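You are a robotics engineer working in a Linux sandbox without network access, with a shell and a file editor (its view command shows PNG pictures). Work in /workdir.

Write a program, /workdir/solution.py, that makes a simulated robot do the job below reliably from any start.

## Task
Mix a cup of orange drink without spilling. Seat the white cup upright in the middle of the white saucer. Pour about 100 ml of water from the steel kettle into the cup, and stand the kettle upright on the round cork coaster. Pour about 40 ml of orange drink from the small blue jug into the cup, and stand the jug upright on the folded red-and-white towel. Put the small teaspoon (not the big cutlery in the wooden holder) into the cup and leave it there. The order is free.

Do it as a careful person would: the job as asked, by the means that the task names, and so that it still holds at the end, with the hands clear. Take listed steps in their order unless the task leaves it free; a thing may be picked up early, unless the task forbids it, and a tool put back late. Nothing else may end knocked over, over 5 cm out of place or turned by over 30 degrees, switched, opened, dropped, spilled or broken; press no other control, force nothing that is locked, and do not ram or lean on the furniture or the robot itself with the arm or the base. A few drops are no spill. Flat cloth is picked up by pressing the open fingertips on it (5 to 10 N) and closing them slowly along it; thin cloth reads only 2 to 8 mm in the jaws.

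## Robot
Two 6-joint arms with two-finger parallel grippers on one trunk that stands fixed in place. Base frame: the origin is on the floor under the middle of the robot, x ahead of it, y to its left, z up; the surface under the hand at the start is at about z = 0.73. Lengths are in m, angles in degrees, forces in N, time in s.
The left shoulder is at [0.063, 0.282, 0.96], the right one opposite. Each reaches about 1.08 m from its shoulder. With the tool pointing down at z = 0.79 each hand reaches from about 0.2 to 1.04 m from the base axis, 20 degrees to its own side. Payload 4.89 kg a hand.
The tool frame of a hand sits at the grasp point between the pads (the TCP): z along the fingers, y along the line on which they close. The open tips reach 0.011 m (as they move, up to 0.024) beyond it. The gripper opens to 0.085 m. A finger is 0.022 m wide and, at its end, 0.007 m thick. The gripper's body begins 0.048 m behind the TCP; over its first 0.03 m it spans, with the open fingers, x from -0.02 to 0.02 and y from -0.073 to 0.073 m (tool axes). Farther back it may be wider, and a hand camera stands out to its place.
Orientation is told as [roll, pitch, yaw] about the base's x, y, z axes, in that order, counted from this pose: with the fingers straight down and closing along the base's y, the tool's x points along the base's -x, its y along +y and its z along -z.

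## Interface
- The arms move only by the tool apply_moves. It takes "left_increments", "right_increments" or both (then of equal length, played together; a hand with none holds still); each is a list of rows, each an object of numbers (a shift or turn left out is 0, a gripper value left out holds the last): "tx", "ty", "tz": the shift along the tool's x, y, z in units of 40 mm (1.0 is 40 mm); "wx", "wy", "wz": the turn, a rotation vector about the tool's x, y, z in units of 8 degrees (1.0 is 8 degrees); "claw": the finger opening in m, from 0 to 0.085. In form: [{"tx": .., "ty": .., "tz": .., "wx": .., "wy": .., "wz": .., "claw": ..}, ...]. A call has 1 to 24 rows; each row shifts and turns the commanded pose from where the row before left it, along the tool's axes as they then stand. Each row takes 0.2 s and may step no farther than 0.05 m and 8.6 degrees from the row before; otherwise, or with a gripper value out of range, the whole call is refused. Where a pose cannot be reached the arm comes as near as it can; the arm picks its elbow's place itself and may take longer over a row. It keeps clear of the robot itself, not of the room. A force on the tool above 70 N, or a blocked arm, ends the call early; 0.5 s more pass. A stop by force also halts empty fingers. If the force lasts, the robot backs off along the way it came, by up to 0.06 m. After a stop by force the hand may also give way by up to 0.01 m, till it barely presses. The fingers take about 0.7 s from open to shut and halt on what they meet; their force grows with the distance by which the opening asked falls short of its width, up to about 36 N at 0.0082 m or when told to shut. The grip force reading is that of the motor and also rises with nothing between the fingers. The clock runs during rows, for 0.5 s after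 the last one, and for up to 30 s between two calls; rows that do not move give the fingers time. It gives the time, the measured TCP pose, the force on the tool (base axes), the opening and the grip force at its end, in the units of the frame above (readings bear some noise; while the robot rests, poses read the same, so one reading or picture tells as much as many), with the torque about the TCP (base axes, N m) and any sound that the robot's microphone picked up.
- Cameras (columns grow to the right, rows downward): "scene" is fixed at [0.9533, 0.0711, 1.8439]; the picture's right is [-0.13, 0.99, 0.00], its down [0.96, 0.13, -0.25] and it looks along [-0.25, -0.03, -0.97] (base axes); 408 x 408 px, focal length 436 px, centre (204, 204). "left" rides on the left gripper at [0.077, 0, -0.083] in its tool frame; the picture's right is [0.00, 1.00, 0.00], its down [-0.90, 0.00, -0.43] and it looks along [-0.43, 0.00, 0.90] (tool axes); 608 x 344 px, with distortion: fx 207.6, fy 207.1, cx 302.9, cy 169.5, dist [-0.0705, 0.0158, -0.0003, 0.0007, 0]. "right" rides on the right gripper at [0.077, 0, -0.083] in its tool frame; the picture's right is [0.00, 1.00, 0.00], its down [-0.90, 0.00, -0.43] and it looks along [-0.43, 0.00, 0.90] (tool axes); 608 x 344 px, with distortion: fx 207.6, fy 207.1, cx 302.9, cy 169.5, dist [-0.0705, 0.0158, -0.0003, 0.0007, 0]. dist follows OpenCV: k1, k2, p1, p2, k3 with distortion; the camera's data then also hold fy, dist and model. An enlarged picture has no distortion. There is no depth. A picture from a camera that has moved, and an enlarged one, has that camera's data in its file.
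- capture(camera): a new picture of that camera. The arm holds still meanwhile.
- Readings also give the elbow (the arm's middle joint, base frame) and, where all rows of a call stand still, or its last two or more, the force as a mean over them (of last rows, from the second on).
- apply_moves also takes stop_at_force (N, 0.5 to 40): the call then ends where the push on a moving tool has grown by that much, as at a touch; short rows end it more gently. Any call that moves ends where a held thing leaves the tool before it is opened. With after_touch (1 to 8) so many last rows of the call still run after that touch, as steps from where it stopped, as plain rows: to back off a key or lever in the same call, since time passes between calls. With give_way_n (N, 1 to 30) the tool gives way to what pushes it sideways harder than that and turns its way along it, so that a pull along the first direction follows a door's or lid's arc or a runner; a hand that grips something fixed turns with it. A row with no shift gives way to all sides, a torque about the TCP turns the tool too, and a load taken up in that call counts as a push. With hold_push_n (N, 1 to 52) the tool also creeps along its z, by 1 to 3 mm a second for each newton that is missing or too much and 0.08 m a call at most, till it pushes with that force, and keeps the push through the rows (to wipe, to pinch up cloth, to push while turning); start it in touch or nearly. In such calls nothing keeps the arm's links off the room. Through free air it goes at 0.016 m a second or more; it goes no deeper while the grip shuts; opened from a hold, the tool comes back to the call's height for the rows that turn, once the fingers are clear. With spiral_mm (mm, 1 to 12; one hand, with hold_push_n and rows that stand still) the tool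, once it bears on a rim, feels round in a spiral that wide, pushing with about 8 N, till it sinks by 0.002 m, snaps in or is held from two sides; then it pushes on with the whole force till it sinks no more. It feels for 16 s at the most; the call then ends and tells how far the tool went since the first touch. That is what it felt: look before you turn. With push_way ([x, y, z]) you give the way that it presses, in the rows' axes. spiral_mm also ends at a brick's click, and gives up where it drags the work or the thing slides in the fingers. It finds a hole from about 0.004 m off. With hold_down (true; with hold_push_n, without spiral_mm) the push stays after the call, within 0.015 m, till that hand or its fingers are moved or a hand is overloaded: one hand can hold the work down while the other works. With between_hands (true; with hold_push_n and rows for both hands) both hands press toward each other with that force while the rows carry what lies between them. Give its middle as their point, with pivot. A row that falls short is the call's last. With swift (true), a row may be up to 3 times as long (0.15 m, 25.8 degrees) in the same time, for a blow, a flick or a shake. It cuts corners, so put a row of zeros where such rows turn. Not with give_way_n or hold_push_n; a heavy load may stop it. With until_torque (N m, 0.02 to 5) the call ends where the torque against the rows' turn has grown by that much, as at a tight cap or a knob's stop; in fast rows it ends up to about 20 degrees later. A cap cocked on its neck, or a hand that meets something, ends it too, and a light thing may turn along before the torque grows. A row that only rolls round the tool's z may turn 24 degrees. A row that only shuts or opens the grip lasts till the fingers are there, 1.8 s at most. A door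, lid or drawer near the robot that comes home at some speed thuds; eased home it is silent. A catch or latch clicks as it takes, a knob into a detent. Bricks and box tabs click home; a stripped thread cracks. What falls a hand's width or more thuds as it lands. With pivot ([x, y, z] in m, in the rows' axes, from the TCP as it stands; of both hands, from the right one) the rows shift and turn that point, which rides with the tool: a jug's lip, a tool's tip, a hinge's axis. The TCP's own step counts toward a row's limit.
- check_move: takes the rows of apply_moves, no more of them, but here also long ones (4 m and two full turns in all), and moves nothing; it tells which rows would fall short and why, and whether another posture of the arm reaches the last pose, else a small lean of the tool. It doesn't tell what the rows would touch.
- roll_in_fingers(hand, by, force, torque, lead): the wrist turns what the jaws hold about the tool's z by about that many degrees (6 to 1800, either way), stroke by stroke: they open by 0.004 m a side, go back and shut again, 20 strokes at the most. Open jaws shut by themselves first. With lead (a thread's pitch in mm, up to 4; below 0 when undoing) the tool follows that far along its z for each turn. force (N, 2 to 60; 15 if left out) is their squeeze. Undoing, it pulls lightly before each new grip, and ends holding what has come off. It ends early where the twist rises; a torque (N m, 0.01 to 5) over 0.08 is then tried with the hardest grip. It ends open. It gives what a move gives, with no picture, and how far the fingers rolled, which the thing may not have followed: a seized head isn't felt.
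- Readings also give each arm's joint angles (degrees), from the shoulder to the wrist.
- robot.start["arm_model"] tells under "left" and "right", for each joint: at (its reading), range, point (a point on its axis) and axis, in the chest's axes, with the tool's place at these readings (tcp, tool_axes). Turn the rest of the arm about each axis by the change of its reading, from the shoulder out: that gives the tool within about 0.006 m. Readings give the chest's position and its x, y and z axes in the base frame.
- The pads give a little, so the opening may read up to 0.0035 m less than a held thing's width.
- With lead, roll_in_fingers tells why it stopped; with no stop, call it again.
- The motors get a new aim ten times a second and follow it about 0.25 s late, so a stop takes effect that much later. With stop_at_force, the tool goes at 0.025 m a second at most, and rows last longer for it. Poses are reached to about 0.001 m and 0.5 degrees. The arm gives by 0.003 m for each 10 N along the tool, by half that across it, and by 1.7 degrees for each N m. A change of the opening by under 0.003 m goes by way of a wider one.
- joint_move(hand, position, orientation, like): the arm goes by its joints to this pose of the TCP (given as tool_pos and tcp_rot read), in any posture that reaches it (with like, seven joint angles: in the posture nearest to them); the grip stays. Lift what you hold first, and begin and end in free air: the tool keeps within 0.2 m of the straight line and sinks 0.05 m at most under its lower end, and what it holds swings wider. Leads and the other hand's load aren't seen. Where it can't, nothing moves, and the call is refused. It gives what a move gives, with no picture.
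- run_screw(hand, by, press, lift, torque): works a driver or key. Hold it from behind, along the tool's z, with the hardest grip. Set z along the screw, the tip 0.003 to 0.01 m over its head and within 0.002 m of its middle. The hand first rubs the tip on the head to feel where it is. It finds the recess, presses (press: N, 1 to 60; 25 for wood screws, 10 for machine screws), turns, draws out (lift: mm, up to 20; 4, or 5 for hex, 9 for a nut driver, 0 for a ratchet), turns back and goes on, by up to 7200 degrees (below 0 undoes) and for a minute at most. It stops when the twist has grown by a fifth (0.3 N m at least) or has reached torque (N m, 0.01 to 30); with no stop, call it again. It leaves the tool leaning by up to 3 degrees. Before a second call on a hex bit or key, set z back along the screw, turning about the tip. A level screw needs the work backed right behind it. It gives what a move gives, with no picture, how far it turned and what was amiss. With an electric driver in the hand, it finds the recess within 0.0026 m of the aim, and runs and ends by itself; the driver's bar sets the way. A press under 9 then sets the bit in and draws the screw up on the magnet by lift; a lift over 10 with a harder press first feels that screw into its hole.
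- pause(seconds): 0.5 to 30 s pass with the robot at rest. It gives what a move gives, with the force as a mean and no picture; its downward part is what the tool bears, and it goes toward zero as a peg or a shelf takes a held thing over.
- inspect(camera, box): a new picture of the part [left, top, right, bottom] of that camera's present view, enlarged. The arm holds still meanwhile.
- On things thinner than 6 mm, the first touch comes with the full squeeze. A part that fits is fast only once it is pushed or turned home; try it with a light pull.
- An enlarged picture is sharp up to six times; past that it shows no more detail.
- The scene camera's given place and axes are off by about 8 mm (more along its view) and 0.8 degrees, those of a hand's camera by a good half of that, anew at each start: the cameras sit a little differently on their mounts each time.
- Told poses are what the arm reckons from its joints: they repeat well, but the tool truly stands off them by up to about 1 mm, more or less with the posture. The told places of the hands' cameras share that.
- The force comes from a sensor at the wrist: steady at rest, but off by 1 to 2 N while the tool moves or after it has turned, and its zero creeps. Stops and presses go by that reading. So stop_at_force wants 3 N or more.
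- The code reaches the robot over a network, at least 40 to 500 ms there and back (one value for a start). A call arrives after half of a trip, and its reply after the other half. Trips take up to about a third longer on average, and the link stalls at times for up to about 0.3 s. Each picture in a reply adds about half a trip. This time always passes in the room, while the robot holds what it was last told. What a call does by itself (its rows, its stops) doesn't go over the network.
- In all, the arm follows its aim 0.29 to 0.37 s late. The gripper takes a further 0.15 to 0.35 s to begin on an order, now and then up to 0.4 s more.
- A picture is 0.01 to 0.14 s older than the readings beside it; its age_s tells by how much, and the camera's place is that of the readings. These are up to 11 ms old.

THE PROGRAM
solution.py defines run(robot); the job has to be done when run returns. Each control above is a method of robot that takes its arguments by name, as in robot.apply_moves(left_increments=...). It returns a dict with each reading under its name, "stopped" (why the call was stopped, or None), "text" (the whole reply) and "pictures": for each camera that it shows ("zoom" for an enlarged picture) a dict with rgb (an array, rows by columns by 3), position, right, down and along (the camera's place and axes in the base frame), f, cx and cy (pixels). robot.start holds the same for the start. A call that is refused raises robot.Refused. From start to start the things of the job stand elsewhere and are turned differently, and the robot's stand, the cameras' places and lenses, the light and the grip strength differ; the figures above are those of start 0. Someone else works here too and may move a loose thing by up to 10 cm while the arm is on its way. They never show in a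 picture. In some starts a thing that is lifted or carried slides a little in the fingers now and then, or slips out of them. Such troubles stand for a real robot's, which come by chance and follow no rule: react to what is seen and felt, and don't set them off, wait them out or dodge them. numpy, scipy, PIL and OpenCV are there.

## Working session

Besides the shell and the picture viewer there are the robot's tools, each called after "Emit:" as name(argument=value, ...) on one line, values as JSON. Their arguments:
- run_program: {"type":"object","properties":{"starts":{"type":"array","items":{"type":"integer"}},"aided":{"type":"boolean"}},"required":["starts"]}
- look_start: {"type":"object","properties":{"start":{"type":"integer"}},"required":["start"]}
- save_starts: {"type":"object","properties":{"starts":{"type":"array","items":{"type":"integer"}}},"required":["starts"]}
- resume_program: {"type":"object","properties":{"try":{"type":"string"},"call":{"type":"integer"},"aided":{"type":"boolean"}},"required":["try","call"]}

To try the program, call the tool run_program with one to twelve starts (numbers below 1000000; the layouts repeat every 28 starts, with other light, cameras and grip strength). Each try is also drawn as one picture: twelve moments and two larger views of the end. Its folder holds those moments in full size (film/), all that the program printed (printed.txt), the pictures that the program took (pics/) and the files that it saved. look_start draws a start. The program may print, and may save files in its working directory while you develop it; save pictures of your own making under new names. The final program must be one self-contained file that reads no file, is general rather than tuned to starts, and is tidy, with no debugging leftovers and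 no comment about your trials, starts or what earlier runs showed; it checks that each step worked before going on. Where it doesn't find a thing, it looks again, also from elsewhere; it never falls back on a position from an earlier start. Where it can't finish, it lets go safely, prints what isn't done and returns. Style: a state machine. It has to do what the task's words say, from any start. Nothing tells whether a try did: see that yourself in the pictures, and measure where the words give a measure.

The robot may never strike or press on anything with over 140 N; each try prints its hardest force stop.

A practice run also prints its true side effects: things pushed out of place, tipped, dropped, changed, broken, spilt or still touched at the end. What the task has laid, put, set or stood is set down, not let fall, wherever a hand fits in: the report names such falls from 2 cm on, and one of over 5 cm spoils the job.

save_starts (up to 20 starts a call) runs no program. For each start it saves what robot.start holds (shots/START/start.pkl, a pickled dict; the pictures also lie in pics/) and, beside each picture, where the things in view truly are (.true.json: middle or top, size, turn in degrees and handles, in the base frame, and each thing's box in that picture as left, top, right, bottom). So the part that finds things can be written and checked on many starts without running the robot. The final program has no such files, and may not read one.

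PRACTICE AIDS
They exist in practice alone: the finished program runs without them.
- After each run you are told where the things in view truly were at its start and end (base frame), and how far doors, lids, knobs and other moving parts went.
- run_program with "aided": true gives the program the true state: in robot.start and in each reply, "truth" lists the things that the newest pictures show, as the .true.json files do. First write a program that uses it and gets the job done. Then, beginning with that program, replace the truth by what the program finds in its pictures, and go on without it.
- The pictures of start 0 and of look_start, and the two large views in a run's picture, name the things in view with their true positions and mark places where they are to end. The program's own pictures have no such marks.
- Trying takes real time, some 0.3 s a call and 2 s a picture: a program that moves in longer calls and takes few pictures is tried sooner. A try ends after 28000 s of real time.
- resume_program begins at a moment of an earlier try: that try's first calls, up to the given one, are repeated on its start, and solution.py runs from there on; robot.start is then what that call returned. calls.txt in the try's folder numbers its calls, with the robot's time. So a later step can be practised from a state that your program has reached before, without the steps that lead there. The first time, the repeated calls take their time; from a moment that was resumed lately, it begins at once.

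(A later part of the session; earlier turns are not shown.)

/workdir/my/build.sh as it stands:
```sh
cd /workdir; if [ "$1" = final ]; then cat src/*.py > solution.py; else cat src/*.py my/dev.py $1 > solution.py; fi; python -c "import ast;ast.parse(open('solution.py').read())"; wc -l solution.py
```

```bash
cd /workdir && cat src/80_hands.py src/90_job.py; cat my/dev.py
```

```text
# ---------------------------------------------------------------- handling

RUN_ON = 1.2        # seconds from a picture of the level till a stream that is cut off has ended


class Hands:
    """Takes, carries, sets down and pours."""

    def __init__(self, link, room, eyes, planner):
        self.link, self.room, self.eyes, self.planner = link, room, eyes, planner
        self.engaged = None         # the hold whose fingers are at its thing
        self.trail = []             # the poses through which that thing came, from where it stood
        self.misses = 0             # looks in a row that did not show the vessel in the hand

    def take(self, hold):
        """Close a hand on a thing, which stays where it stands."""
        arm, thing, grasp = hold
        self.room.go_home(self.room.partner(arm))
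        if grasp.hook:
            self.room.go_home(arm)
            arm.switch_wrist()
        arm.grip(grasp.opening)
        self.room.travel(arm, grasp.approach(thing.pose)[0])
        if not self.eyes.glance(thing, arm):
            raise Trouble(f"the {thing.name} has gone from in front of the hand")
        self.engaged, self.trail = hold, [thing.pose]
        goal = grasp.approach(thing.pose)[1]
        if arm.follow(line(arm.pose, backed(goal, grasp.standoff - 0.01), goal), SLOW, touch=7):
            raise Trouble(f"the fingers met something on the way to the {thing.name}")
        arm.grip(0)
        if not thing.widths[0] < arm.opening < thing.widths[1]:
            raise Trouble(f"the fingers missed the {thing.name}")
        arm.keep(hold)
        return arm

    def check_grip(self, arm):
        if arm.opening < arm.hold.thing.firm:
            raise Trouble(f"the {arm.hold.thing.name} has slid too far in the fingers")

    def look_in_hand(self, arm):
        if arm.hold.thing.slips and not arm.hold.grasp.hook:
            self.eyes.track(arm)

    def carry(self, arm, poses, wary=True):
        """Take what an arm holds through these poses, making up after each leg for any slip.

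        The other arm gives way if it must. Wary, it does not go on with a poor grip.
        """
        thing, other = arm.hold.thing, self.room.partner(arm)
        if arm.hold.angles(poses) is None or ball_gaps(arm.hold.swept(poses), other.bulk_now()).min() < 0.025:
            self.room.go_home(other)
        for leg in legs(poses, thing.stride):
            arm.follow(np.concatenate([line(thing.pose, leg[0]), leg]) @ arm.hold.grasp.pose, thing.pace)
            self.trail.extend(leg[1:])
            self.look_in_hand(arm)
            if wary:
                self.check_grip(arm)

    def lower(self, arm, goal, beyond):
        """Bring what an arm holds down to a goal, or as far as it can go; tell whether it touched."""
        return arm.move(raised(goal, -beyond) @ arm.hold.grasp.pose, CREEP, touch=arm.hold.thing.press)

    def let_go(self):
        """Open the engaged hand and draw it back the way it came."""
        hold, self.engaged = self.engaged, None
        arm, thing, grasp = hold
        with suppress(Trouble):
            self.room.go_home(self.room.partner(arm))
        arm.forget()
        arm.grip(grasp.opening)
        if arm.move(backed(arm.pose, grasp.standoff), SLOW, touch=10):
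            self.engaged = hold
            raise Trouble(f"the fingers are caught on the {thing.name}")
        if arm.flipped:
            self.room.go_home(arm)

    def set_down(self, arm, goal):
        """Set what an arm holds down at a goal; let go only once it stands there."""
        thing = arm.hold.thing
        for beyond in (0.014, 0.022, 0.03):
            self.carry(arm, line(thing.pose, raised(goal, 0.026)), wary=False)
            touched = self.lower(arm, goal, beyond)
            self.look_in_hand(arm)
            if touched and thing.place[2] < goal[2, 3] + 0.018 and tilt_of(thing.pose) < 12:
                thing.pose = goal
                self.let_go()
                return
        raise Trouble(f"the {thing.name} does not come to stand")

    def set_on_support(self, arm):
        """Carry a thing over its support, see with the other hand that this is still there, and set it down."""
        thing, watcher = arm.hold.thing, self.room.partner(arm)
        support = thing.support
        for _ in range(4):
            way = first(self.planner.ways_onto(arm.hold, thing.pose), f"no way onto the {support.name}")
            worth, post = self.planner.landing_post(arm.hold, way)
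            self.carry(arm, way)
            if worth <= 0:
                break
            self.room.travel(watcher, post)
            before = support.pose
            if not self.eyes.spot(support, self.eyes.snap(watcher, support.place, 0.17)):
                raise Trouble(f"the {support.name} is not where it was")
            if flat_distance(before, support.pose) < 0.012:
                support.pose = between(before, support.pose, 0.5)[0]
                break
        else:
            raise Trouble(f"the {support.name} does not stay in one place")
        goal = standing(thing.goal, yaw_of(way[-1]))
        if arm.hold.grasp.hook:
            self.carry(arm, line(thing.pose, raised(goal, 0.8 * thing.lift)))
            if worth > 0:
                self.eyes.track(arm)
        self.set_down(arm, goal)

    def put_down(self, arm, suits=lambda pose: True):
        """Go back the way that the held thing came, to the first vacant place that suits, and set it down."""
        thing, goal = arm.hold.thing, self.trail[0]
        if apart(thing.pose, goal)[0] < 0.006 and tilt_of(thing.pose) < 8:
            self.let_go()
            return
        way = [pose for pose in self.trail[::-1] if pose[2, 3] > TABLE + 0.95 * thing.lift]
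        for count in range(1, len(way), 2):
            place = standing((*way[count][:2, 3], TABLE), yaw_of(way[count]))
            if self.room.vacant(arm.hold, place) and suits(place):
                way, goal = way[:count + 1], place
                break
        self.carry(arm, line(thing.pose, *way, raised(goal, thing.lift)), wary=False)
        self.set_down(arm, goal)

    def put_in_cup(self, arm):
        """Lower the spoon that an arm holds into the cup till its bowl is at the bottom, and let go."""
        way, rest = first(self.planner.spoon_ways(arm.hold, arm.hold.thing.pose), "no way into the cup")
        self.carry(arm, way)
        with suppress(Slip):        # as its bowl meets the cup, the handle may leave the fingertips
            arm.move(raised(rest, 0.024) @ arm.hold.grasp.pose, SLOW)
            self.lower(arm, rest, beyond=0)
        self.let_go()

    def pour(self, arm, volume):
        """Pour from what an arm holds till the cup has that volume; the other hand watches."""
        vessel, cup, watcher = arm.hold.thing, self.planner.cup, self.room.partner(arm)
        _, azimuth, way, post = self.planner.best_pour(arm.hold)
        self.room.travel(watcher, post)
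        self.eyes.find_rim(cup, watcher)
        self.carry(arm, way)
        upright, dry = vessel.pouring.first, vessel.pouring.dry
        stages, self.misses = np.linspace(upright, dry, 1 + math.ceil((dry - upright) / 16)), 0
        try:
            for tilt in stages[1:]:
                self.watch(arm)
                arm.follow(self.planner.tilted(vessel, azimuth, tilt_of(vessel.pose), tilt) @ arm.hold.grasp.pose, SLOW)
            self.watch(arm)
            self.eyes.find_rim(cup, watcher)
            return self.dose(arm, azimuth, volume)
        finally:
            for tilt in stages[::-1]:
                if arm.hold and tilt < tilt_of(vessel.pose):
                    poses = self.planner.tilted(vessel, azimuth, tilt_of(vessel.pose), tilt)
                    arm.follow(raised(poses, 0.008) @ arm.hold.grasp.pose, SLOW)
                    self.eyes.track(arm)

    def watch(self, arm, thorough=True):
        """See that the vessel is still well in the hand."""
        self.misses = 0 if self.eyes.track(arm, thorough) else self.misses + 1
        self.check_grip(arm)
        if self.misses > 3 and not arm.hold.grasp.hook:
            raise Trouble(f"the {arm.hold.thing.name} is not seen in the hand")

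    def tip(self, arm, azimuth, angle, pace=SLOW):
        """Tilt the vessel on by an angle, its lip staying over the cup."""
        _, vessel, grasp = arm.hold
        arm.follow(np.array([self.planner.over_cup(vessel, turn(heading(azimuth + 90), part) @ vessel.pose)
                             for part in np.linspace(0, angle, 2 + int(abs(angle) / 3))]) @ grasp.pose, pace)

    def level(self, arm, known):
        """The millilitres in the cup once they have come to rest."""
        for _ in range(3):
            self.link.call("pause", seconds=2.0)
            level = self.eyes.gauge(self.planner.cup, self.room.partner(arm), known)
            if level is not None:
                return level
        raise Trouble("the level in the cup cannot be seen")

    def dose(self, arm, azimuth, volume):
        """Let the vessel run, cut the stream off, and top up if it falls short. Gives what the cup has."""
        vessel = arm.hold.thing
        level, flowing = self.level(arm, 0.0), vessel.pouring.flowing
        for swell in (1.02, 1.07, 1.12, 1.17):      # a stream makes the level read high
            if level > 0.96 * volume - 2.5:
                break
            level = self.let_run(arm, azimuth, level, swell * volume, flowing)
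            flowing = tilt_of(vessel.pose)
            self.tip(arm, azimuth, -8, CAREFUL)
            level = self.level(arm, level)
        return level

    def let_run(self, arm, azimuth, level, volume, flowing):
        """Tilt on in steps, led by the rising level, till it is time to cut the stream off."""
        vessel, pouring = arm.hold.thing, arm.hold.thing.pouring
        rate, then = 0.0, self.link.time
        while tilt_of(vessel.pose) < pouring.last:
            ease = max(0.1, 1 - rate / pouring.top_rate) * min(1.0, 2.0 - 1.6 * level / volume)
            haste = 0.35 * max(0.0, flowing - 3 - tilt_of(vessel.pose))
            self.tip(arm, azimuth, min(5.0, pouring.step * max(ease, 0.05) + haste))
            self.watch(arm, thorough=False)
            seen = self.eyes.gauge(self.planner.cup, self.room.partner(arm), level)
            if seen is None:
                break
            lapse, then = self.link.time - then, self.link.time
            rate, level = max(0.0, (seen - level) / lapse), seen
            wait = (volume - level) / max(rate, 0.1) - RUN_ON
            if wait < lapse:
                time.sleep(max(0.0, wait))
                break
        return level


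# ---------------------------------------------------------------- the job

ATTEMPTS = 5


class Job:
    """The state machine. Each state is a method that returns the next one; Trouble leads to recover."""

    def __init__(self, robot):
        self.cup, self.jug, self.kettle = Cup(Saucer()), Jug(Towel()), Kettle(Coaster())
        self.spoon, self.holder = Spoon(), Holder()
        self.link = Link(robot)
        self.room = Room([Arm(self.link, "left"), Arm(self.link, "right")],
                         [self.cup, self.jug, self.kettle, self.spoon, self.holder,
                          self.cup.support, self.jug.support, self.kettle.support])
        self.eyes = Eyes(self.link, self.room)
        self.planner = Planner(self.room, self.cup)
        self.hands = Hands(self.link, self.room, self.eyes, self.planner)
        self.steps = {      # state: (what it does, the step that it needs)
            self.calibrate: ("calibrate the cameras", None),
            self.seat_cup: ("seat the cup on the saucer", self.calibrate),
            self.pour_drink: ("pour the orange drink", self.seat_cup),
            self.park_jug: ("stand the jug on the towel", self.calibrate),
            self.pour_water: ("pour the water", self.pour_drink),
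            self.park_kettle: ("stand the kettle on the coaster", self.calibrate),
            self.add_spoon: ("put the teaspoon into the cup", self.seat_cup)}
        self.done = set()
        self.attempts = Counter()
        self.drink = 0.0
        self.bare_cup = None        # a view of the cup before the spoon came

    def run(self):
        state = self.survey
        while state:
            try:
                state = state()
            except Trouble as trouble:
                print(f"{state.__name__}: {trouble}")
                self.attempts[state] += 1
                state = self.recover if self.attempts[self.recover] < ATTEMPTS else self.give_up
        for step, (words, _) in self.steps.items():
            if step not in self.done:
                print(f"Not done: {words}")

    # States that steer

    def survey(self):
        covered = [thing for step, thing in ((self.park_kettle, self.kettle.support), (self.add_spoon, self.spoon))
                   if step in self.done]
        missing = self.eyes.survey([thing for thing in self.room.things if thing not in covered])
        unknown = [thing.name for thing in missing if thing.pose is None and thing is not self.holder]
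        if unknown:
            raise Trouble("not found: " + ", ".join(unknown))
        self.room.floor = TABLE
        return self.choose

    def choose(self):
        for step, (_, needs) in self.steps.items():
            if step not in self.done and needs in (None, *self.done) and self.attempts[step] < ATTEMPTS:
                return step
        return self.verify if self.attempts[self.verify] < ATTEMPTS else self.finish

    def verify(self):
        """Look once more whether each thing still stands where it was put."""
        for step, thing in ((self.seat_cup, self.cup), (self.park_kettle, self.kettle), (self.park_jug, self.jug)):
            if step in self.done and not self.stands(thing):
                self.done.remove(step)
                raise Trouble(f"the {thing.name} is off the {thing.support.name}")
        return self.finish

    def recover(self):
        """Free the hands, then look at the table anew."""
        if self.hands.engaged:
            arm = self.hands.engaged.arm
            if arm.hold:
                arm.grip(0)
                self.hands.put_down(arm)
            else:
                self.hands.let_go()
        self.room.all_home()
        return self.survey if self.attempts[self.survey] < ATTEMPTS else None

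    def give_up(self):
        """Set down what is held, right where it is, and let go of it once it stands."""
        with suppress(Trouble):
            if self.hands.engaged:
                arm, thing, _ = self.hands.engaged
                if not arm.hold or self.hands.lower(arm, raised(thing.pose, TABLE - thing.place[2]), beyond=0.03):
                    self.hands.let_go()
        return None

    def finish(self):
        self.room.all_home()
        return None

    # States that do the steps

    def calibrate(self):
        for arm in self.room.arms:
            self.eyes.calibrate(arm, self.cup.support)
        self.done.add(self.calibrate)
        return self.choose

    def seat_cup(self):
        self.stand(self.cup)
        self.done.add(self.seat_cup)
        return self.choose

    def pour_drink(self):
        self.drink = self.pour(self.jug, DRINK_ML, self.attempts[self.pour_drink])
        print(f"The cup holds {self.drink:.0f} ml of drink.")
        if self.drink < 0.8 * DRINK_ML:
            raise Trouble("too little drink came out")
        self.done.add(self.pour_drink)
        return self.choose

    def park_jug(self):
        self.stand(self.jug)
        self.done.add(self.park_jug)
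        return self.choose

    def pour_water(self):
        water = self.pour(self.kettle, self.drink + WATER_ML, self.attempts[self.pour_water]) - self.drink
        print(f"The cup holds {water:.0f} ml of water.")
        if water < 0.85 * WATER_ML:
            raise Trouble("too little water came out")
        self.done.add(self.pour_water)
        return self.choose

    def park_kettle(self):
        self.stand(self.kettle)
        self.done.add(self.park_kettle)
        return self.choose

    def add_spoon(self):
        view = self.eyes.locate(self.cup)
        if self.bare_cup is None or not handle_shows(self.bare_cup, view, self.cup.pose):
            self.bare_cup = view
            self.eyes.locate(self.spoon)
            self.hands.put_in_cup(self.take(self.spoon, self.planner.spoon_holds))
            if not handle_shows(self.bare_cup, self.eyes.locate(self.cup), self.cup.pose):
                raise Trouble("the teaspoon is not seen in the cup")
        self.done.add(self.add_spoon)
        return self.choose

    # What the steps share

    def pour(self, vessel, volume, failures):
        """Fill the cup to a volume. After two failures, the vessel is tried from its support."""
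        if failures == 2:
            self.stand(vessel)
        self.eyes.locate(vessel)
        return self.hands.pour(self.take(vessel, self.planner.pouring_holds), volume)

    def stands(self, thing):
        """Look whether a thing stands in the middle of its support."""
        self.eyes.spot(thing.support, self.eyes.locate(thing))
        return flat_distance(thing.pose, thing.support.pose) < thing.leeway

    def stand(self, thing):
        """Stand a thing on its support, and see that it stands there."""
        for _ in range(4):
            if thing.held:
                arm = self.hands.engaged.arm
                if exists(self.planner.ways_onto(arm.hold, thing.pose)):
                    self.hands.set_on_support(arm)
                else:
                    self.hands.put_down(arm, lambda pose: self.planner.placeable(thing, pose))
            if self.stands(thing):
                return
            self.take(thing, self.planner.placing_holds)
        raise Trouble(f"the {thing.name} does not get onto the {thing.support.name}")

    def take(self, thing, holds):
        """Take a thing by the best of these holds; if none reaches it, first turn it on the spot."""
        for _ in range(5):
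            for hold in holds(thing):
                return self.hands.take(hold)
            spin = first(self.planner.useful_spins(thing, holds), f"no hold reaches the {thing.name}")
            pinch, angle = first(self.planner.turns(thing, spin), f"no pinch can turn the {thing.name}")
            arm = self.hands.take(pinch)
            arm.follow(on_the_spot(thing.pose, angle) @ arm.hold.grasp.pose, SLOW)
            self.hands.let_go()
            self.eyes.locate(thing)
        raise Trouble(f"the {thing.name} does not turn")


def run(robot):
    Job(robot).run()


# ---- development wrapper
import builtins, pickle, time as _time, traceback
_log = open("log.txt", "w", buffering=1); _S = dict(n=0, truth={}, link=None, views=[], job=None)
np.set_printoptions(precision=3, suppress=True, linewidth=200)
def log(*a): builtins.print(f"{_S['link'].time if _S['link'] else 0:6.1f} #{_S['n']}", *a, file=_log)
def print(*a): builtins.print(*a); log("PRINT", *a)
_TN = {'cup': ('cup', (0.015, 0, 0.032)), 'saucer': ('saucer', (0, 0, 0.005)), 'coaster': ('coaster', (0, 0, 0.003)), 'towel': ('folded tea towel', (0, 0, 0.008)),
       'jug': ('milk jug', (0.0198, 0, 0.05)), 'kettle': ('electric kettle', (0.0365, 0, 0.1015)), 'teaspoon': ('teaspoon', (0, 0, 0.007))}
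def _true(th):
    tr = _S['truth']
    if th.name not in _TN or _TN[th.name][0] not in tr: return None
    n, o = _TN[th.name]; t = tr[n]; c = np.array(t.get('centre', t.get('top')))
    R = turn(Z, t['yaw']) @ turn(Y, -t.get('tilt', 0) * (-1 if th.name == 'teaspoon' else 1))
    if th.name == 'kettle' and 'kettle lid' in tr and t.get('tilt', 0) > 0:
        y = unit(np.array(tr['kettle lid']['axis'])); x = np.array(t['handles'][0]) - c; x = unit(x - y * (x @ y)); x = turn(y, 7.3)[:3, :3] @ x
        R = pose_of((0, 0, 0), np.column_stack([x, y, np.cross(x, y)]))
    return pose_of(c) @ R @ pose_of(-np.array(o))
def _err(th):
    P = _true(th)
    if th.pose is None: return f"{th.name} none"
    s = f"{th.name} {th.place} y{wrap(yaw_of(th.pose)):.0f} t{tilt_of(th.pose):.1f}"
    if P is None: return s
    p = th.lip if hasattr(th, 'lip') and th.held else np.zeros(3)
    s += f" err{((carried(th.pose, p) - carried(P, p)) * 1000).round().astype(int)}"
    if len(th.yaws) > 20: s += f" dy{wrap(yaw_of(th.pose) - yaw_of(P)):.1f} true_t{tilt_of(P):.1f}"
    return s
_call = Link.call
def call(self, control, **a):
    if _time.time() - _S['t0'] > _S.get('limit', 5800): raise RuntimeError('real time limit')
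    _S['link'] = self; _S['n'] += 1; r = _call(self, control, **a)
    for t in r.get('truth') or []: _S['truth'][t['name']] = t
    if r.get('stopped'): log('STOP', r['stopped'], [r[s + '_ft_force'] for s in ('left', 'right')])
    if r.get('sound'): log('SOUND', r['sound'])
    return r
Link.call = call
def _wrap(cls, name, after=None, before=None):
    f = getattr(cls, name)
    def g(self, *a, **k):
        if before: log(name, before(self, *a, **k))
        r = f(self, *a, **k)
        if after: log(name, after(self, r, *a, **k))
        return r
    g.__name__ = name; setattr(cls, name, g)
_snap = Eyes.snap
def snap(self, arm, target, half):
    v = _snap(self, arm, target, half); _S['fits'] = 0
    _S['views'].append(dict(n=_S['n'], side=arm.side, mount=self.mount_errors[arm.side], wood=self.wood[arm.side], hidden=np.packbits(v.hidden), target=target,
                            poses={t.name: (t.pose, t.held) for t in self.room.things}, true={t.name: _true(t) for t in self.room.things},
                            grasps={a.side: a.hold.grasp.pose for a in self.room.arms if a.hold}, tools={a.side: a.pose for a in self.room.arms}, time=self.link.time))
    return v
Eyes.snap = snap
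_fit, _rim, _search = fit, fit_rim, search
def fit(*a, **k): r = _fit(*a, **k); _S['share'] = round(r[2], 2); _S['fits'] = _S.get('fits', 0) + 1; return r
def fit_rim(*a, **k): r = _rim(*a, **k); _S['share'] = f"rim{r[1]:.2f}"; return r
def search(*a, **k): r = _search(*a, **k); _S['score'] = round(r[0], 2); return r
_wrap(Eyes, 'survey', lambda s, r, th: f"wall {s.room.wall:.3f} missing {[t.name for t in r]}\n    " + '\n    '.join(_err(t) for t in th))
_wrap(Eyes, 'calibrate', lambda s, r, arm, sa: f"{arm.side} {_S['share']} {s.mount_errors[arm.side][:3, 3] * 1000} {_err(sa)}")
_wrap(Eyes, 'spot', lambda s, r, th, v: f"{r} {_S['score']} {_S['share']} {_err(th)}")
_wrap(Eyes, 'glance', lambda s, r, th, arm: f"{r} {_S['share']} {_err(th)}")
_wrap(Eyes, 'track', lambda s, r, arm, *a: f"{r} {_S['share']} k{_S.pop('fits', 0)} {_err(arm.hold.thing)} w{arm.opening} Fz{arm.read('ft_force')[2]}")
_wrap(Hands, 'put_down', before=lambda s, *a: '')
_wrap(Hands, 'let_go', before=lambda s: _err(s.engaged.thing))
_wrap(Planner, 'best_pour', lambda s, r, h: f"worth {r.worth:.2f} az {r.azimuth} len {len(r.way)} top {r.way[:, 2, 3].max():.3f}")
_wrap(Eyes, 'find_rim', lambda s, r, cup, arm: f"{_S['share']} {_err(cup)}")
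_wrap(Eyes, 'gauge', lambda s, r, cup, arm, k: f"{r if r is None else round(r, 1)} ml {_S['share']}")
_wrap(Hands, 'take', lambda s, r, h: f"{h.arm.side} w{h.arm.opening} F{h.arm.read('ft_force')} z{h.grasp.pose[:3, 2]} {_err(h.thing)}")
_wrap(Hands, 'lower', lambda s, r, arm, goal, *a, **k: f"touch {r} dz {(arm.hold.thing.place - goal[:3, 3]) * 1000} F{arm.read('ft_force')} w{arm.opening} {_err(arm.hold.thing)}")
_wrap(Hands, 'tip', before=lambda s, arm, az, angle, *a: f"{angle:.1f}")
_wrap(Hands, 'dose', before=lambda s, arm, az, v: f"az {az} eye {((s.room.partner(arm).pose @ CAMERA_MOUNT)[:3, 3] - s.planner.cup.place)}")
for _n in 'survey verify recover give_up finish calibrate seat_cup pour_drink park_jug pour_water park_kettle add_spoon'.split():
    _wrap(Job, _n, before=lambda s: f"======== real {_time.time() - _S['t0']:.0f}")
def run(robot):
    _S['t0'] = _time.time()
    for t in robot.start.get('truth') or []: _S['truth'][t['name']] = t
    try:
        _S['job'] = Job(robot); _S['job'].run()
    except Exception:
        log(traceback.format_exc()); raise
    finally:
        pickle.dump(_S['views'], open('views.pkl', 'wb'))
```

```bash
cd /workdir && sed -i "s/_S.get('limit', 5800)/_S.get('limit', 6400)/" my/dev.py && bash my/build.sh && python -m pyflakes solution.py 2>/dev/null | head; cp -r src my/src_before_022
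```

```text
1885 solution.py
```

Emit:
run_program(starts=[60,61,66,71,73,78,82,83,80,62,76,69], aided=false)

```text
start 60: the program ran to its end; ended at 847 s after 410 calls; force stops 0; side effects: none; picture: runs/022_start60/film.png
truly, at the start (base frame, m): cup middle [0.612, 0.289, 0.762], turned -175.0 degrees; saucer top [0.788, 0.178, 0.735], turned 113.0 degrees; electric kettle middle [0.975, -0.144, 0.831], turned 91.0 degrees; coaster middle [0.752, -0.157, 0.733], turned 83.0 degrees; milk jug middle [0.474, -0.006, 0.78], turned -152.0 degrees; folded tea towel middle [0.545, -0.305, 0.738], turned -127.0 degrees; teaspoon middle [0.456, 0.354, 0.737], turned 61.0 degrees
truly, at the end (base frame, m): cup middle [0.771, 0.177, 0.767], turned 179.0 degrees; saucer top [0.788, 0.178, 0.735], turned 113.0 degrees; electric kettle middle [0.733, -0.129, 0.837], turned 120.0 degrees; coaster middle [0.752, -0.157, 0.733], turned 83.0 degrees; milk jug middle [0.533, -0.312, 0.797], turned -156.0 degrees; folded tea towel middle [0.545, -0.305, 0.738], turned -127.0 degrees; teaspoon middle [0.783, 0.15, 0.79], turned 83.0 degrees
truly, parts that move: kettle lid turns from 0 (shut) to 82 (open) degrees: -0 at the start, -0 to -0 on the way, -0 at the end; kettle switch turns from 0 (shut) to 14 (open) degrees: -0 at the start, -0 to -0 on the way, 0 at the end
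seat_cup: the cup has gone from in front of the hand
The cup holds 40 ml of drink.
The cup holds 101 ml of water.
add_spoon: the teaspoon slipped out of the left hand

start 61: the program ran to its end; ended at 709 s after 357 calls; force stops 0; side effects: none; picture: runs/022_start61/film.png
truly, at the start (base frame, m): cup middle [0.569, 0.165, 0.762], turned -90.0 degrees; saucer top [0.727, 0.157, 0.735], turned 87.0 degrees; electric kettle middle [0.914, -0.149, 0.831], turned 110.0 degrees; coaster middle [0.668, -0.121, 0.733], turned 117.0 degrees; milk jug middle [0.568, 0.028, 0.78], turned 24.0 degrees; folded tea towel middle [0.575, -0.34, 0.738], turned 70.0 degrees; teaspoon middle [0.496, 0.265, 0.737], turned 180.0 degrees; kettle switch middle [0.894, -0.096, 0.929], turned to -0.0 degrees (shut 0.0, open 14.0); kettle lid middle [0.925, -0.182, 0.924], turned to -0.0 degrees (shut 0.0, open 82.0); silver sachet middle [0.787, 0.298, 0.733]; saucer middle [0.727, 0.157, 0.741], turned 87.0 degrees
truly, at the end (base frame, m): cup middle [0.724, 0.144, 0.767], turned -86.0 degrees; saucer top [0.727, 0.157, 0.735], turned 87.0 degrees; electric kettle middle [0.654, -0.09, 0.837], turned 112.0 degrees; coaster middle [0.668, -0.122, 0.733], turned 117.0 degrees; milk jug middle [0.557, -0.341, 0.797], turned -180.0 degrees; folded tea towel middle [0.575, -0.34, 0.738], turned 70.0 degrees; teaspoon middle [0.753, 0.158, 0.79], turned 178.0 degrees
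truly, parts that move: kettle switch turns from 0 (shut) to 14 (open) degrees: -0 at the start, -0 to -0 on the way, 0 at the end; kettle lid turns from 0 (shut) to 82 (open) degrees: -0 at the start, -0 to -0 on the way, -0 at the end
The cup holds 42 ml of drink.
The cup holds 96 ml of water.

start 66: the program ran to its end; ended at 987 s after 427 calls; force stops 0; side effects: none; picture: runs/022_start66/film.png
truly, at the start (base frame, m): cup middle [0.669, 0.336, 0.762], turned -102.0 degrees; saucer top [0.801, 0.036, 0.735], turned -134.0 degrees; electric kettle middle [1.016, -0.109, 0.831], turned 89.0 degrees; coaster middle [0.736, -0.179, 0.733], turned 70.0 degrees; milk jug middle [0.604, -0.028, 0.78], turned -131.0 degrees; folded tea towel middle [0.466, -0.321, 0.738], turned 80.0 degrees; teaspoon middle [0.649, 0.158, 0.737], turned 73.0 degrees; silver sachet middle [0.787, 0.348, 0.733]; kettle lid middle [1.015, -0.144, 0.924], turned to -0.0 degrees (shut 0.0, open 82.0)
truly, at the end (base frame, m): cup middle [0.793, 0.022, 0.767], turned -133.0 degrees; saucer top [0.801, 0.036, 0.735], turned -134.0 degrees; electric kettle middle [0.729, -0.148, 0.837], turned 100.0 degrees; coaster middle [0.736, -0.18, 0.733], turned 70.0 degrees; milk jug middle [0.449, -0.329, 0.797], turned -162.0 degrees; folded tea towel middle [0.466, -0.321, 0.738], turned 80.0 degrees; teaspoon middle [0.795, 0.001, 0.792], turned 73.0 degrees
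truly, parts that move: kettle lid turns from 0 (shut) to 82 (open) degrees: -0 at the start, -0 to -0 on the way, -0 at the end; kettle switch turns from 0 (shut) to 14 (open) degrees: -0 at the start, -0 to 2.7 on the way, 0 at the end
pour_drink: the jug has slid too far in the fingers
The cup holds 40 ml of drink.
The cup holds 113 ml of water.

start 71: the program ran to its end; ended at 594 s after 335 calls; force stops 0; side effects: none; picture: runs/022_start71/film.png
truly, at the start (base frame, m): cup middle [0.603, 0.215, 0.762], turned -90.0 degrees; saucer top [0.765, 0.204, 0.735], turned -110.0 degrees; electric kettle middle [0.975, -0.108, 0.831], turned -23.0 degrees; coaster middle [0.691, -0.268, 0.733], turned -89.0 degrees; milk jug middle [0.593, 0.032, 0.78], turned -72.0 degrees; folded tea towel middle [0.516, -0.311, 0.738], turned -155.0 degrees; teaspoon middle [0.459, 0.275, 0.737], turned 90.0 degrees; saucer middle [0.765, 0.204, 0.741], turned -110.0 degrees; kettle lid middle [0.942, -0.095, 0.924], turned to -0.0 degrees (shut 0.0, open 82.0)
truly, at the end (base frame, m): cup middle [0.768, 0.187, 0.767], turned -87.0 degrees; saucer top [0.765, 0.204, 0.735], turned -110.0 degrees; electric kettle middle [0.699, -0.305, 0.837], turned -81.0 degrees; coaster middle [0.69, -0.268, 0.733], turned -89.0 degrees; milk jug middle [0.502, -0.323, 0.797], turned -169.0 degrees; folded tea towel middle [0.516, -0.311, 0.738], turned -155.0 degrees; teaspoon middle [0.767, 0.174, 0.789], turned 91.0 degrees; kettle switch middle [0.708, -0.36, 0.935], turned to 0.0 degrees (shut 0.0, open 14.0); kettle lid middle [0.693, -0.27, 0.93], turned to -0.0 degrees (shut 0.0, open 82.0)
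truly, parts that move: kettle lid turns from 0 (shut) to 82 (open) degrees: -0 at the start, -0 to -0 on the way, -0 at the end; kettle switch turns from 0 (shut) to 14 (open) degrees: -0 at the start, -0 to -0 on the way, 0 at the end
The cup holds 42 ml of drink.
The cup holds 105 ml of water.

start 73: the program ran to its end; ended at 1376 s after 564 calls; force stops 0; side effects: none; picture: runs/022_start73/film.png
truly, at the start (base frame, m): cup middle [0.699, 0.403, 0.762], turned 163.0 degrees; saucer top [0.802, 0.21, 0.735], turned 2.0 degrees; electric kettle middle [0.979, -0.096, 0.831], turned 97.0 degrees; coaster middle [0.741, -0.069, 0.733], turned 95.0 degrees; milk jug middle [0.51, -0.112, 0.78], turned -58.0 degrees; folded tea towel middle [0.728, -0.287, 0.738], turned 176.0 degrees; teaspoon middle [0.488, 0.08, 0.737], turned -80.0 degrees
truly, at the end (base frame, m): cup middle [0.787, 0.21, 0.767], turned 164.0 degrees; saucer top [0.802, 0.21, 0.735], turned 2.0 degrees; electric kettle middle [0.733, -0.042, 0.837], turned 100.0 degrees; coaster middle [0.741, -0.069, 0.733], turned 96.0 degrees; milk jug middle [0.716, -0.277, 0.797], turned 119.0 degrees; folded tea towel middle [0.728, -0.287, 0.738], turned 176.0 degrees; teaspoon middle [0.793, 0.237, 0.791], turned -81.0 degrees
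truly, parts that move: kettle lid turns from 0 (shut) to 82 (open) degrees: -0 at the start, -0 to -0 on the way, -0 at the end; kettle switch turns from 0 (shut) to 14 (open) degrees: -0 at the start, -0 to -0 on the way, 0 at the end
The cup holds 38 ml of drink.
The cup holds 106 ml of water.
add_spoon: the teaspoon is not seen in the cup
add_spoon: the teaspoon is not where it was
add_spoon: the teaspoon is not where it was
add_spoon: the teaspoon is not where it was
add_spoon: the teaspoon is not where it was
Not done: put the teaspoon into the cup

start 78: the program ran to its end; ended at 647 s after 334 calls; force stops 0; side effects: none; picture: runs/022_start78/film.png
truly, at the start (base frame, m): cup middle [0.571, 0.101, 0.762], turned 147.0 degrees; saucer top [0.761, 0.147, 0.735], turned -19.0 degrees; electric kettle middle [0.898, -0.18, 0.831], turned -95.0 degrees; coaster middle [0.694, -0.117, 0.733], turned -126.0 degrees; milk jug middle [0.38, -0.016, 0.78], turned -33.0 degrees; folded tea towel middle [0.501, -0.313, 0.738], turned 52.0 degrees; teaspoon middle [0.472, 0.237, 0.737], turned -11.0 degrees; kettle switch middle [0.893, -0.237, 0.929], turned to -0.0 degrees (shut 0.0, open 14.0); kettle lid middle [0.901, -0.146, 0.924], turned to -0.0 degrees (shut 0.0, open 82.0); silver sachet middle [0.737, 0.298, 0.733]; saucer middle [0.761, 0.147, 0.741], turned -19.0 degrees
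truly, at the end (base frame, m): cup middle [0.746, 0.153, 0.767], turned 152.0 degrees; saucer top [0.761, 0.147, 0.735], turned -19.0 degrees; electric kettle middle [0.715, -0.15, 0.837], turned -53.0 degrees; coaster middle [0.694, -0.117, 0.733], turned -125.0 degrees; milk jug middle [0.49, -0.314, 0.797], turned -168.0 degrees; folded tea towel middle [0.501, -0.313, 0.738], turned 52.0 degrees; teaspoon middle [0.732, 0.13, 0.791], turned 50.0 degrees
truly, parts that move: kettle switch turns from 0 (shut) to 14 (open) degrees: -0 at the start, -0 to -0 on the way, 0 at the end; kettle lid turns from 0 (shut) to 82 (open) degrees: -0 at the start, -0 to -0 on the way, -0 at the end
The cup holds 44 ml of drink.
The cup holds 103 ml of water.

start 82: the program ran to its end; ended at 729 s after 380 calls; force stops 0; side effects: none; picture: runs/022_start82/film.png
truly, at the start (base frame, m): cup middle [0.654, 0.15, 0.762], turned -93.0 degrees; saucer top [0.804, 0.223, 0.735], turned 4.0 degrees; electric kettle middle [0.987, -0.122, 0.831], turned 132.0 degrees; coaster middle [0.762, -0.118, 0.733], turned 10.0 degrees; milk jug middle [0.418, -0.059, 0.78], turned -95.0 degrees; folded tea towel middle [0.552, -0.254, 0.738], turned 52.0 degrees; teaspoon middle [0.52, 0.253, 0.737], turned 106.0 degrees; silver sachet middle [0.787, 0.348, 0.733]; saucer middle [0.804, 0.223, 0.741], turned 4.0 degrees; kettle switch middle [0.949, -0.08, 0.929], turned to -0.0 degrees (shut 0.0, open 14.0)
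truly, at the end (base frame, m): cup middle [0.804, 0.208, 0.767], turned -91.0 degrees; saucer top [0.804, 0.223, 0.735], turned 4.0 degrees; electric kettle middle [0.748, -0.088, 0.837], turned 120.0 degrees; coaster middle [0.763, -0.119, 0.733], turned 10.0 degrees; milk jug middle [0.541, -0.238, 0.797], turned 120.0 degrees; folded tea towel middle [0.552, -0.254, 0.738], turned 52.0 degrees; teaspoon middle [0.814, 0.192, 0.792], turned 106.0 degrees
truly, parts that move: kettle switch turns from 0 (shut) to 14 (open) degrees: -0 at the start, -0 to -0 on the way, 0 at the end; kettle lid turns from 0 (shut) to 82 (open) degrees: -0 at the start, -0 to -0 on the way, -0 at the end
The cup holds 39 ml of drink.
The cup holds 107 ml of water.

start 83: the program ran to its end; ended at 615 s after 342 calls; force stops 0; side effects: none; picture: runs/022_start83/film.png
truly, at the start (base frame, m): cup middle [0.591, 0.265, 0.762], turned -90.0 degrees; saucer top [0.771, 0.274, 0.735], turned -94.0 degrees; electric kettle middle [0.954, -0.072, 0.831], turned -75.0 degrees; coaster middle [0.687, -0.043, 0.733], turned -145.0 degrees; milk jug middle [0.595, 0.119, 0.78], turned 39.0 degrees; folded tea towel middle [0.515, -0.272, 0.738], turned 50.0 degrees; teaspoon middle [0.435, 0.082, 0.737], turned 93.0 degrees; kettle lid middle [0.945, -0.038, 0.924], turned to -0.0 degrees (shut 0.0, open 82.0); kettle switch middle [0.969, -0.127, 0.929], turned to -0.0 degrees (shut 0.0, open 14.0)
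truly, at the end (base frame, m): cup middle [0.771, 0.259, 0.767], turned -86.0 degrees; saucer top [0.771, 0.274, 0.735], turned -94.0 degrees; electric kettle middle [0.716, -0.067, 0.837], turned -34.0 degrees; coaster middle [0.687, -0.043, 0.733], turned -145.0 degrees; milk jug middle [0.49, -0.268, 0.797], turned 179.0 degrees; folded tea towel middle [0.515, -0.272, 0.738], turned 50.0 degrees; teaspoon middle [0.77, 0.243, 0.79], turned 109.0 degrees
truly, parts that move: kettle lid turns from 0 (shut) to 82 (open) degrees: -0 at the start, -0 to -0 on the way, -0 at the end; kettle switch turns from 0 (shut) to 14 (open) degrees: -0 at the start, -0 to -0 on the way, 0 at the end
The cup holds 40 ml of drink.
The cup holds 93 ml of water.

start 80: the program ran to its end; ended at 706 s after 387 calls; force stops 0; side effects: none; picture: runs/022_start80/film.png
truly, at the start (base frame, m): cup middle [0.643, 0.168, 0.762], turned 164.0 degrees; saucer top [0.861, 0.162, 0.735], turned 144.0 degrees; electric kettle middle [0.979, -0.128, 0.831], turned -173.0 degrees; coaster middle [0.806, -0.314, 0.733], turned -39.0 degrees; milk jug middle [0.674, 0.001, 0.78], turned 25.0 degrees; folded tea towel middle [0.6, -0.32, 0.738], turned -64.0 degrees; teaspoon middle [0.448, 0.298, 0.737], turned -176.0 degrees; silver sachet middle [0.787, 0.348, 0.733]; kettle switch middle [0.923, -0.135, 0.929], turned to -0.0 degrees (shut 0.0, open 14.0); saucer middle [0.861, 0.162, 0.741], turned 144.0 degrees
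truly, at the end (base frame, m): cup middle [0.846, 0.165, 0.767], turned 165.0 degrees; saucer top [0.861, 0.162, 0.735], turned 144.0 degrees; electric kettle middle [0.808, -0.279, 0.837], turned 90.0 degrees; coaster middle [0.806, -0.315, 0.733], turned -39.0 degrees; milk jug middle [0.598, -0.303, 0.797], turned 72.0 degrees; folded tea towel middle [0.6, -0.32, 0.738], turned -64.0 degrees; teaspoon middle [0.889, 0.163, 0.789], turned -178.0 degrees
truly, parts that move: kettle switch turns from 0 (shut) to 14 (open) degrees: -0 at the start, -0 to -0 on the way, 0 at the end; kettle lid turns from 0 (shut) to 82 (open) degrees: -0 at the start, -0 to -0 on the way, -0 at the end
The cup holds 37 ml of drink.
The cup holds 103 ml of water.

start 62: the program ran to its end; ended at 808 s after 359 calls; force stops 0; side effects: none; picture: runs/022_start62/film.png
truly, at the start (base frame, m): cup middle [0.579, 0.268, 0.762], turned -60.0 degrees; saucer top [0.821, 0.214, 0.735], turned -84.0 degrees; electric kettle middle [0.904, -0.077, 0.831], turned -79.0 degrees; coaster middle [0.699, -0.234, 0.733], turned 14.0 degrees; milk jug middle [0.69, -0.009, 0.78], turned -25.0 degrees; folded tea towel middle [0.432, -0.224, 0.738], turned 113.0 degrees; teaspoon middle [0.414, 0.015, 0.737], turned -145.0 degrees; kettle lid middle [0.897, -0.042, 0.924], turned to -0.0 degrees (shut 0.0, open 82.0); kettle switch middle [0.914, -0.133, 0.929], turned to -0.0 degrees (shut 0.0, open 14.0); silver sachet middle [0.737, 0.398, 0.733]
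truly, at the end (base frame, m): cup middle [0.832, 0.204, 0.767], turned -35.0 degrees; saucer top [0.821, 0.214, 0.735], turned -84.0 degrees; electric kettle middle [0.699, -0.278, 0.837], turned -91.0 degrees; coaster middle [0.699, -0.234, 0.733], turned 15.0 degrees; milk jug middle [0.428, -0.212, 0.797], turned 85.0 degrees; folded tea towel middle [0.432, -0.224, 0.738], turned 113.0 degrees; teaspoon middle [0.847, 0.23, 0.791], turned -146.0 degrees; kettle switch middle [0.698, -0.335, 0.935], turned to 0.0 degrees (shut 0.0, open 14.0)
truly, parts that move: kettle lid turns from 0 (shut) to 82 (open) degrees: -0 at the start, -0 to -0 on the way, -0 at the end; kettle switch turns from 0 (shut) to 14 (open) degrees: -0 at the start, -0 to -0 on the way, 0 at the end
The cup holds 41 ml of drink.
The cup holds 102 ml of water.

start 76: the program ran to its end; ended at 630 s after 346 calls; force stops 0; side effects: none; picture: runs/022_start76/film.png
truly, at the start (base frame, m): cup middle [0.55, 0.215, 0.762], turned -90.0 degrees; saucer top [0.777, 0.222, 0.735], turned 177.0 degrees; electric kettle middle [0.812, 0.011, 0.831], turned -174.0 degrees; coaster middle [0.703, -0.34, 0.733], turned -70.0 degrees; milk jug middle [0.601, 0.052, 0.78], turned -1.0 degrees; folded tea towel middle [0.477, -0.215, 0.738], turned -180.0 degrees; teaspoon middle [0.422, 0.02, 0.737], turned 98.0 degrees; kettle switch middle [0.756, 0.005, 0.929], turned to -0.0 degrees (shut 0.0, open 14.0); kettle lid middle [0.847, 0.014, 0.924], turned to -0.0 degrees (shut 0.0, open 82.0)
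truly, at the end (base frame, m): cup middle [0.789, 0.213, 0.767], turned -31.0 degrees; saucer top [0.777, 0.222, 0.735], turned 177.0 degrees; electric kettle middle [0.68, -0.314, 0.837], turned 131.0 degrees; coaster middle [0.703, -0.341, 0.733], turned -70.0 degrees; milk jug middle [0.457, -0.222, 0.797], turned -168.0 degrees; folded tea towel middle [0.477, -0.215, 0.738], turned -180.0 degrees; teaspoon middle [0.778, 0.188, 0.792], turned 98.0 degrees; kettle switch middle [0.643, -0.271, 0.935], turned to 0.0 degrees (shut 0.0, open 14.0); kettle lid middle [0.703, -0.34, 0.93], turned to -0.0 degrees (shut 0.0, open 82.0)
truly, parts that move: kettle switch turns from 0 (shut) to 14 (open) degrees: -0 at the start, -0 to -0 on the way, 0 at the end; kettle lid turns from 0 (shut) to 82 (open) degrees: -0 at the start, -0 to -0 on the way, -0 at the end
The cup holds 43 ml of drink.
The cup holds 98 ml of water.

start 69: the program ran to its end; ended at 645 s after 386 calls; force stops 0; side effects: none; picture: runs/022_start69/film.png
truly, at the start (base frame, m): cup middle [0.713, -0.034, 0.762], turned -10.0 degrees; saucer top [0.848, 0.164, 0.735], turned -147.0 degrees; electric kettle middle [0.928, -0.216, 0.831], turned -95.0 degrees; coaster middle [0.682, -0.299, 0.733], turned -4.0 degrees; milk jug middle [0.539, -0.057, 0.78], turned 167.0 degrees; folded tea towel middle [0.496, -0.286, 0.738], turned 64.0 degrees; teaspoon middle [0.438, 0.059, 0.737], turned 8.0 degrees; kettle switch middle [0.923, -0.273, 0.929], turned to -0.0 degrees (shut 0.0, open 14.0); kettle lid middle [0.931, -0.182, 0.924], turned to -0.0 degrees (shut 0.0, open 82.0); saucer middle [0.848, 0.164, 0.741], turned -147.0 degrees; silver sachet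 middle [0.787, 0.348, 0.733]
truly, at the end (base frame, m): cup middle [0.837, 0.174, 0.767], turned 144.0 degrees; saucer top [0.848, 0.164, 0.735], turned -147.0 degrees; electric kettle middle [0.681, -0.333, 0.837], turned -95.0 degrees; coaster middle [0.682, -0.299, 0.733], turned -4.0 degrees; milk jug middle [0.497, -0.274, 0.797], turned 61.0 degrees; folded tea towel middle [0.496, -0.286, 0.738], turned 64.0 degrees; teaspoon middle [0.839, 0.139, 0.789], turned 67.0 degrees; kettle switch middle [0.676, -0.39, 0.935], turned to -0.0 degrees (shut 0.0, open 14.0); kettle lid middle [0.684, -0.298, 0.93], turned to -0.0 degrees (shut 0.0, open 82.0)
truly, parts that move: kettle switch turns from 0 (shut) to 14 (open) degrees: -0 at the start, -0 to -0 on the way, -0 at the end; kettle lid turns from 0 (shut) to 82 (open) degrees: -0 at the start, -0 to -0 on the way, -0 at the end
The cup holds 39 ml of drink.
The cup holds 99 ml of water.
```

```bash
cd /workdir; ls runs/022_start73; grep -n "========" runs/022_start73/log.txt | cut -c1-100; tail -60 runs/022_start73/log.txt | cut -c1-170 | head -40; for s in 60 61 66 71 73 78 82 83 80 62 76 69; do echo $s $(grep "========" runs/022_start$s/log.txt | tail -1) $(grep -c SOUND runs/022_start$s/log.txt); done
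```

```text
calls.txt
film
film.png
log.txt
pics
printed.txt
solution.py
views.pkl
1:   0.0 #0 survey ======== real 0
11:  19.9 #10 calibrate ======== real 87
14:  76.7 #29 seat_cup ======== real 271
35: 167.9 #65 pour_drink ======== real 658
105: 338.5 #166 park_jug ======== real 2084
140: 464.5 #232 pour_water ======== real 2482
227: 617.6 #336 park_kettle ======== real 4353
247: 763.3 #382 add_spoon ======== real 4675
256: 819.4 #401 recover ======== real 4799
257: 825.4 #402 survey ======== real 4807
266: 879.8 #423 add_spoon ======== real 4957
273: 924.7 #434 recover ======== real 5043
274: 929.5 #435 survey ======== real 5049
283: 982.9 #456 add_spoon ======== real 5172
290:1029.5 #467 recover ======== real 5248
291:1034.3 #468 survey ======== real 5254
300:1090.7 #489 add_spoon ======== real 5387
307:1142.1 #500 recover ======== real 5454
308:1146.9 #501 survey ======== real 5461
317:1205.7 #522 add_spoon ======== real 5600
324:1256.4 #533 recover ======== real 5663
325:1261.1 #534 survey ======== real 5668
334:1315.9 #555 verify ======== real 5787
341:1370.0 #563 finish ======== real 5850
 982.9 #456 add_spoon ======== real 5172
1016.3 #459 spot True 0.67 rim0.95 cup [0.8   0.205 0.735] y163 t0.0
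1019.2 #461 spot False 0.4 0.23 teaspoon [0.793 0.241 0.788] y-78 t45.9
1021.5 #463 spot False 0.4 0.21 teaspoon [0.793 0.241 0.788] y-78 t45.9
1024.9 #465 spot False 0.37 0.15 teaspoon [0.793 0.241 0.788] y-78 t45.9
1029.5 #467 spot False 0.4 0.17 teaspoon [0.793 0.241 0.788] y-78 t45.9
1029.5 #467 PRINT add_spoon: the teaspoon is not where it was
1029.5 #467 recover ======== real 5248
1034.3 #468 survey ======== real 5254
1090.7 #489 survey wall 1.150 missing ['teaspoon']
    cup [0.8   0.21  0.735] y163 t0.0
    jug [ 0.728 -0.294  0.746] y120 t0.0
    kettle [ 0.738 -0.078  0.736] y100 t0.0
    teaspoon [0.793 0.241 0.788] y-78 t45.9
    cutlery holder [1.065 0.212 0.73 ] y89 t0.0
    saucer [0.801 0.211 0.73 ] y-4 t0.0
    towel [ 0.729 -0.29   0.73 ] y87 t0.0
1090.7 #489 add_spoon ======== real 5387
1128.6 #492 spot True 0.67 rim0.96 cup [0.801 0.204 0.735] y163 t0.0
1131.8 #494 spot False 0.4 0.19 teaspoon [0.793 0.241 0.788] y-78 t45.9
1134.1 #496 spot False 0.4 0.21 teaspoon [0.793 0.241 0.788] y-78 t45.9
1137.5 #498 spot False 0.37 0.16 teaspoon [0.793 0.241 0.788] y-78 t45.9
1142.1 #500 spot False 0.4 0.15 teaspoon [0.793 0.241 0.788] y-78 t45.9
1142.1 #500 PRINT add_spoon: the teaspoon is not where it was
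1142.1 #500 recover ======== real 5454
1146.9 #501 survey ======== real 5461
1205.7 #522 survey wall 1.150 missing ['teaspoon']
    cup [0.799 0.21  0.735] y163 t0.0
    jug [ 0.728 -0.294  0.746] y120 t0.0
    kettle [ 0.738 -0.078  0.736] y100 t0.0
    teaspoon [0.793 0.241 0.788] y-78 t45.9
    cutlery holder [1.064 0.212 0.73 ] y89 t0.0
    saucer [0.801 0.211 0.73 ] y-4 t0.0
    towel [ 0.729 -0.29   0.73 ] y87 t0.0
1205.7 #522 add_spoon ======== real 5600
1243.0 #525 spot True 0.67 rim0.96 cup [0.8   0.205 0.735] y163 t0.0
1246.1 #527 spot False 0.4 0.2 teaspoon [0.793 0.241 0.788] y-78 t45.9
1248.3 #529 spot False 0.39 0.19 teaspoon [0.793 0.241 0.788] y-78 t45.9
1251.9 #531 spot False 0.37 0.18 teaspoon [0.793 0.241 0.788] y-78 t45.9
1256.4 #533 spot False 0.41 0.19 teaspoon [0.793 0.241 0.788] y-78 t45.9
60 842.6 #409 finish ======== real 4809 0
61 704.8 #356 finish ======== real 4388 0
66 982.6 #426 finish ======== real 4814 0
71 590.0 #334 finish ======== real 3891 0
73 1370.0 #563 finish ======== real 5850 0
78 643.2 #333 finish ======== real 3975 0
82 724.6 #379 finish ======== real 4752 0
83 611.6 #341 finish ======== real 3958 0
80 701.8 #386 finish ======== real 4586 0
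62 803.6 #358 finish ======== real 4580 0
76 625.9 #345 finish ======== real 4020 0
69 641.6 #385 finish ======== real 4079 0
```

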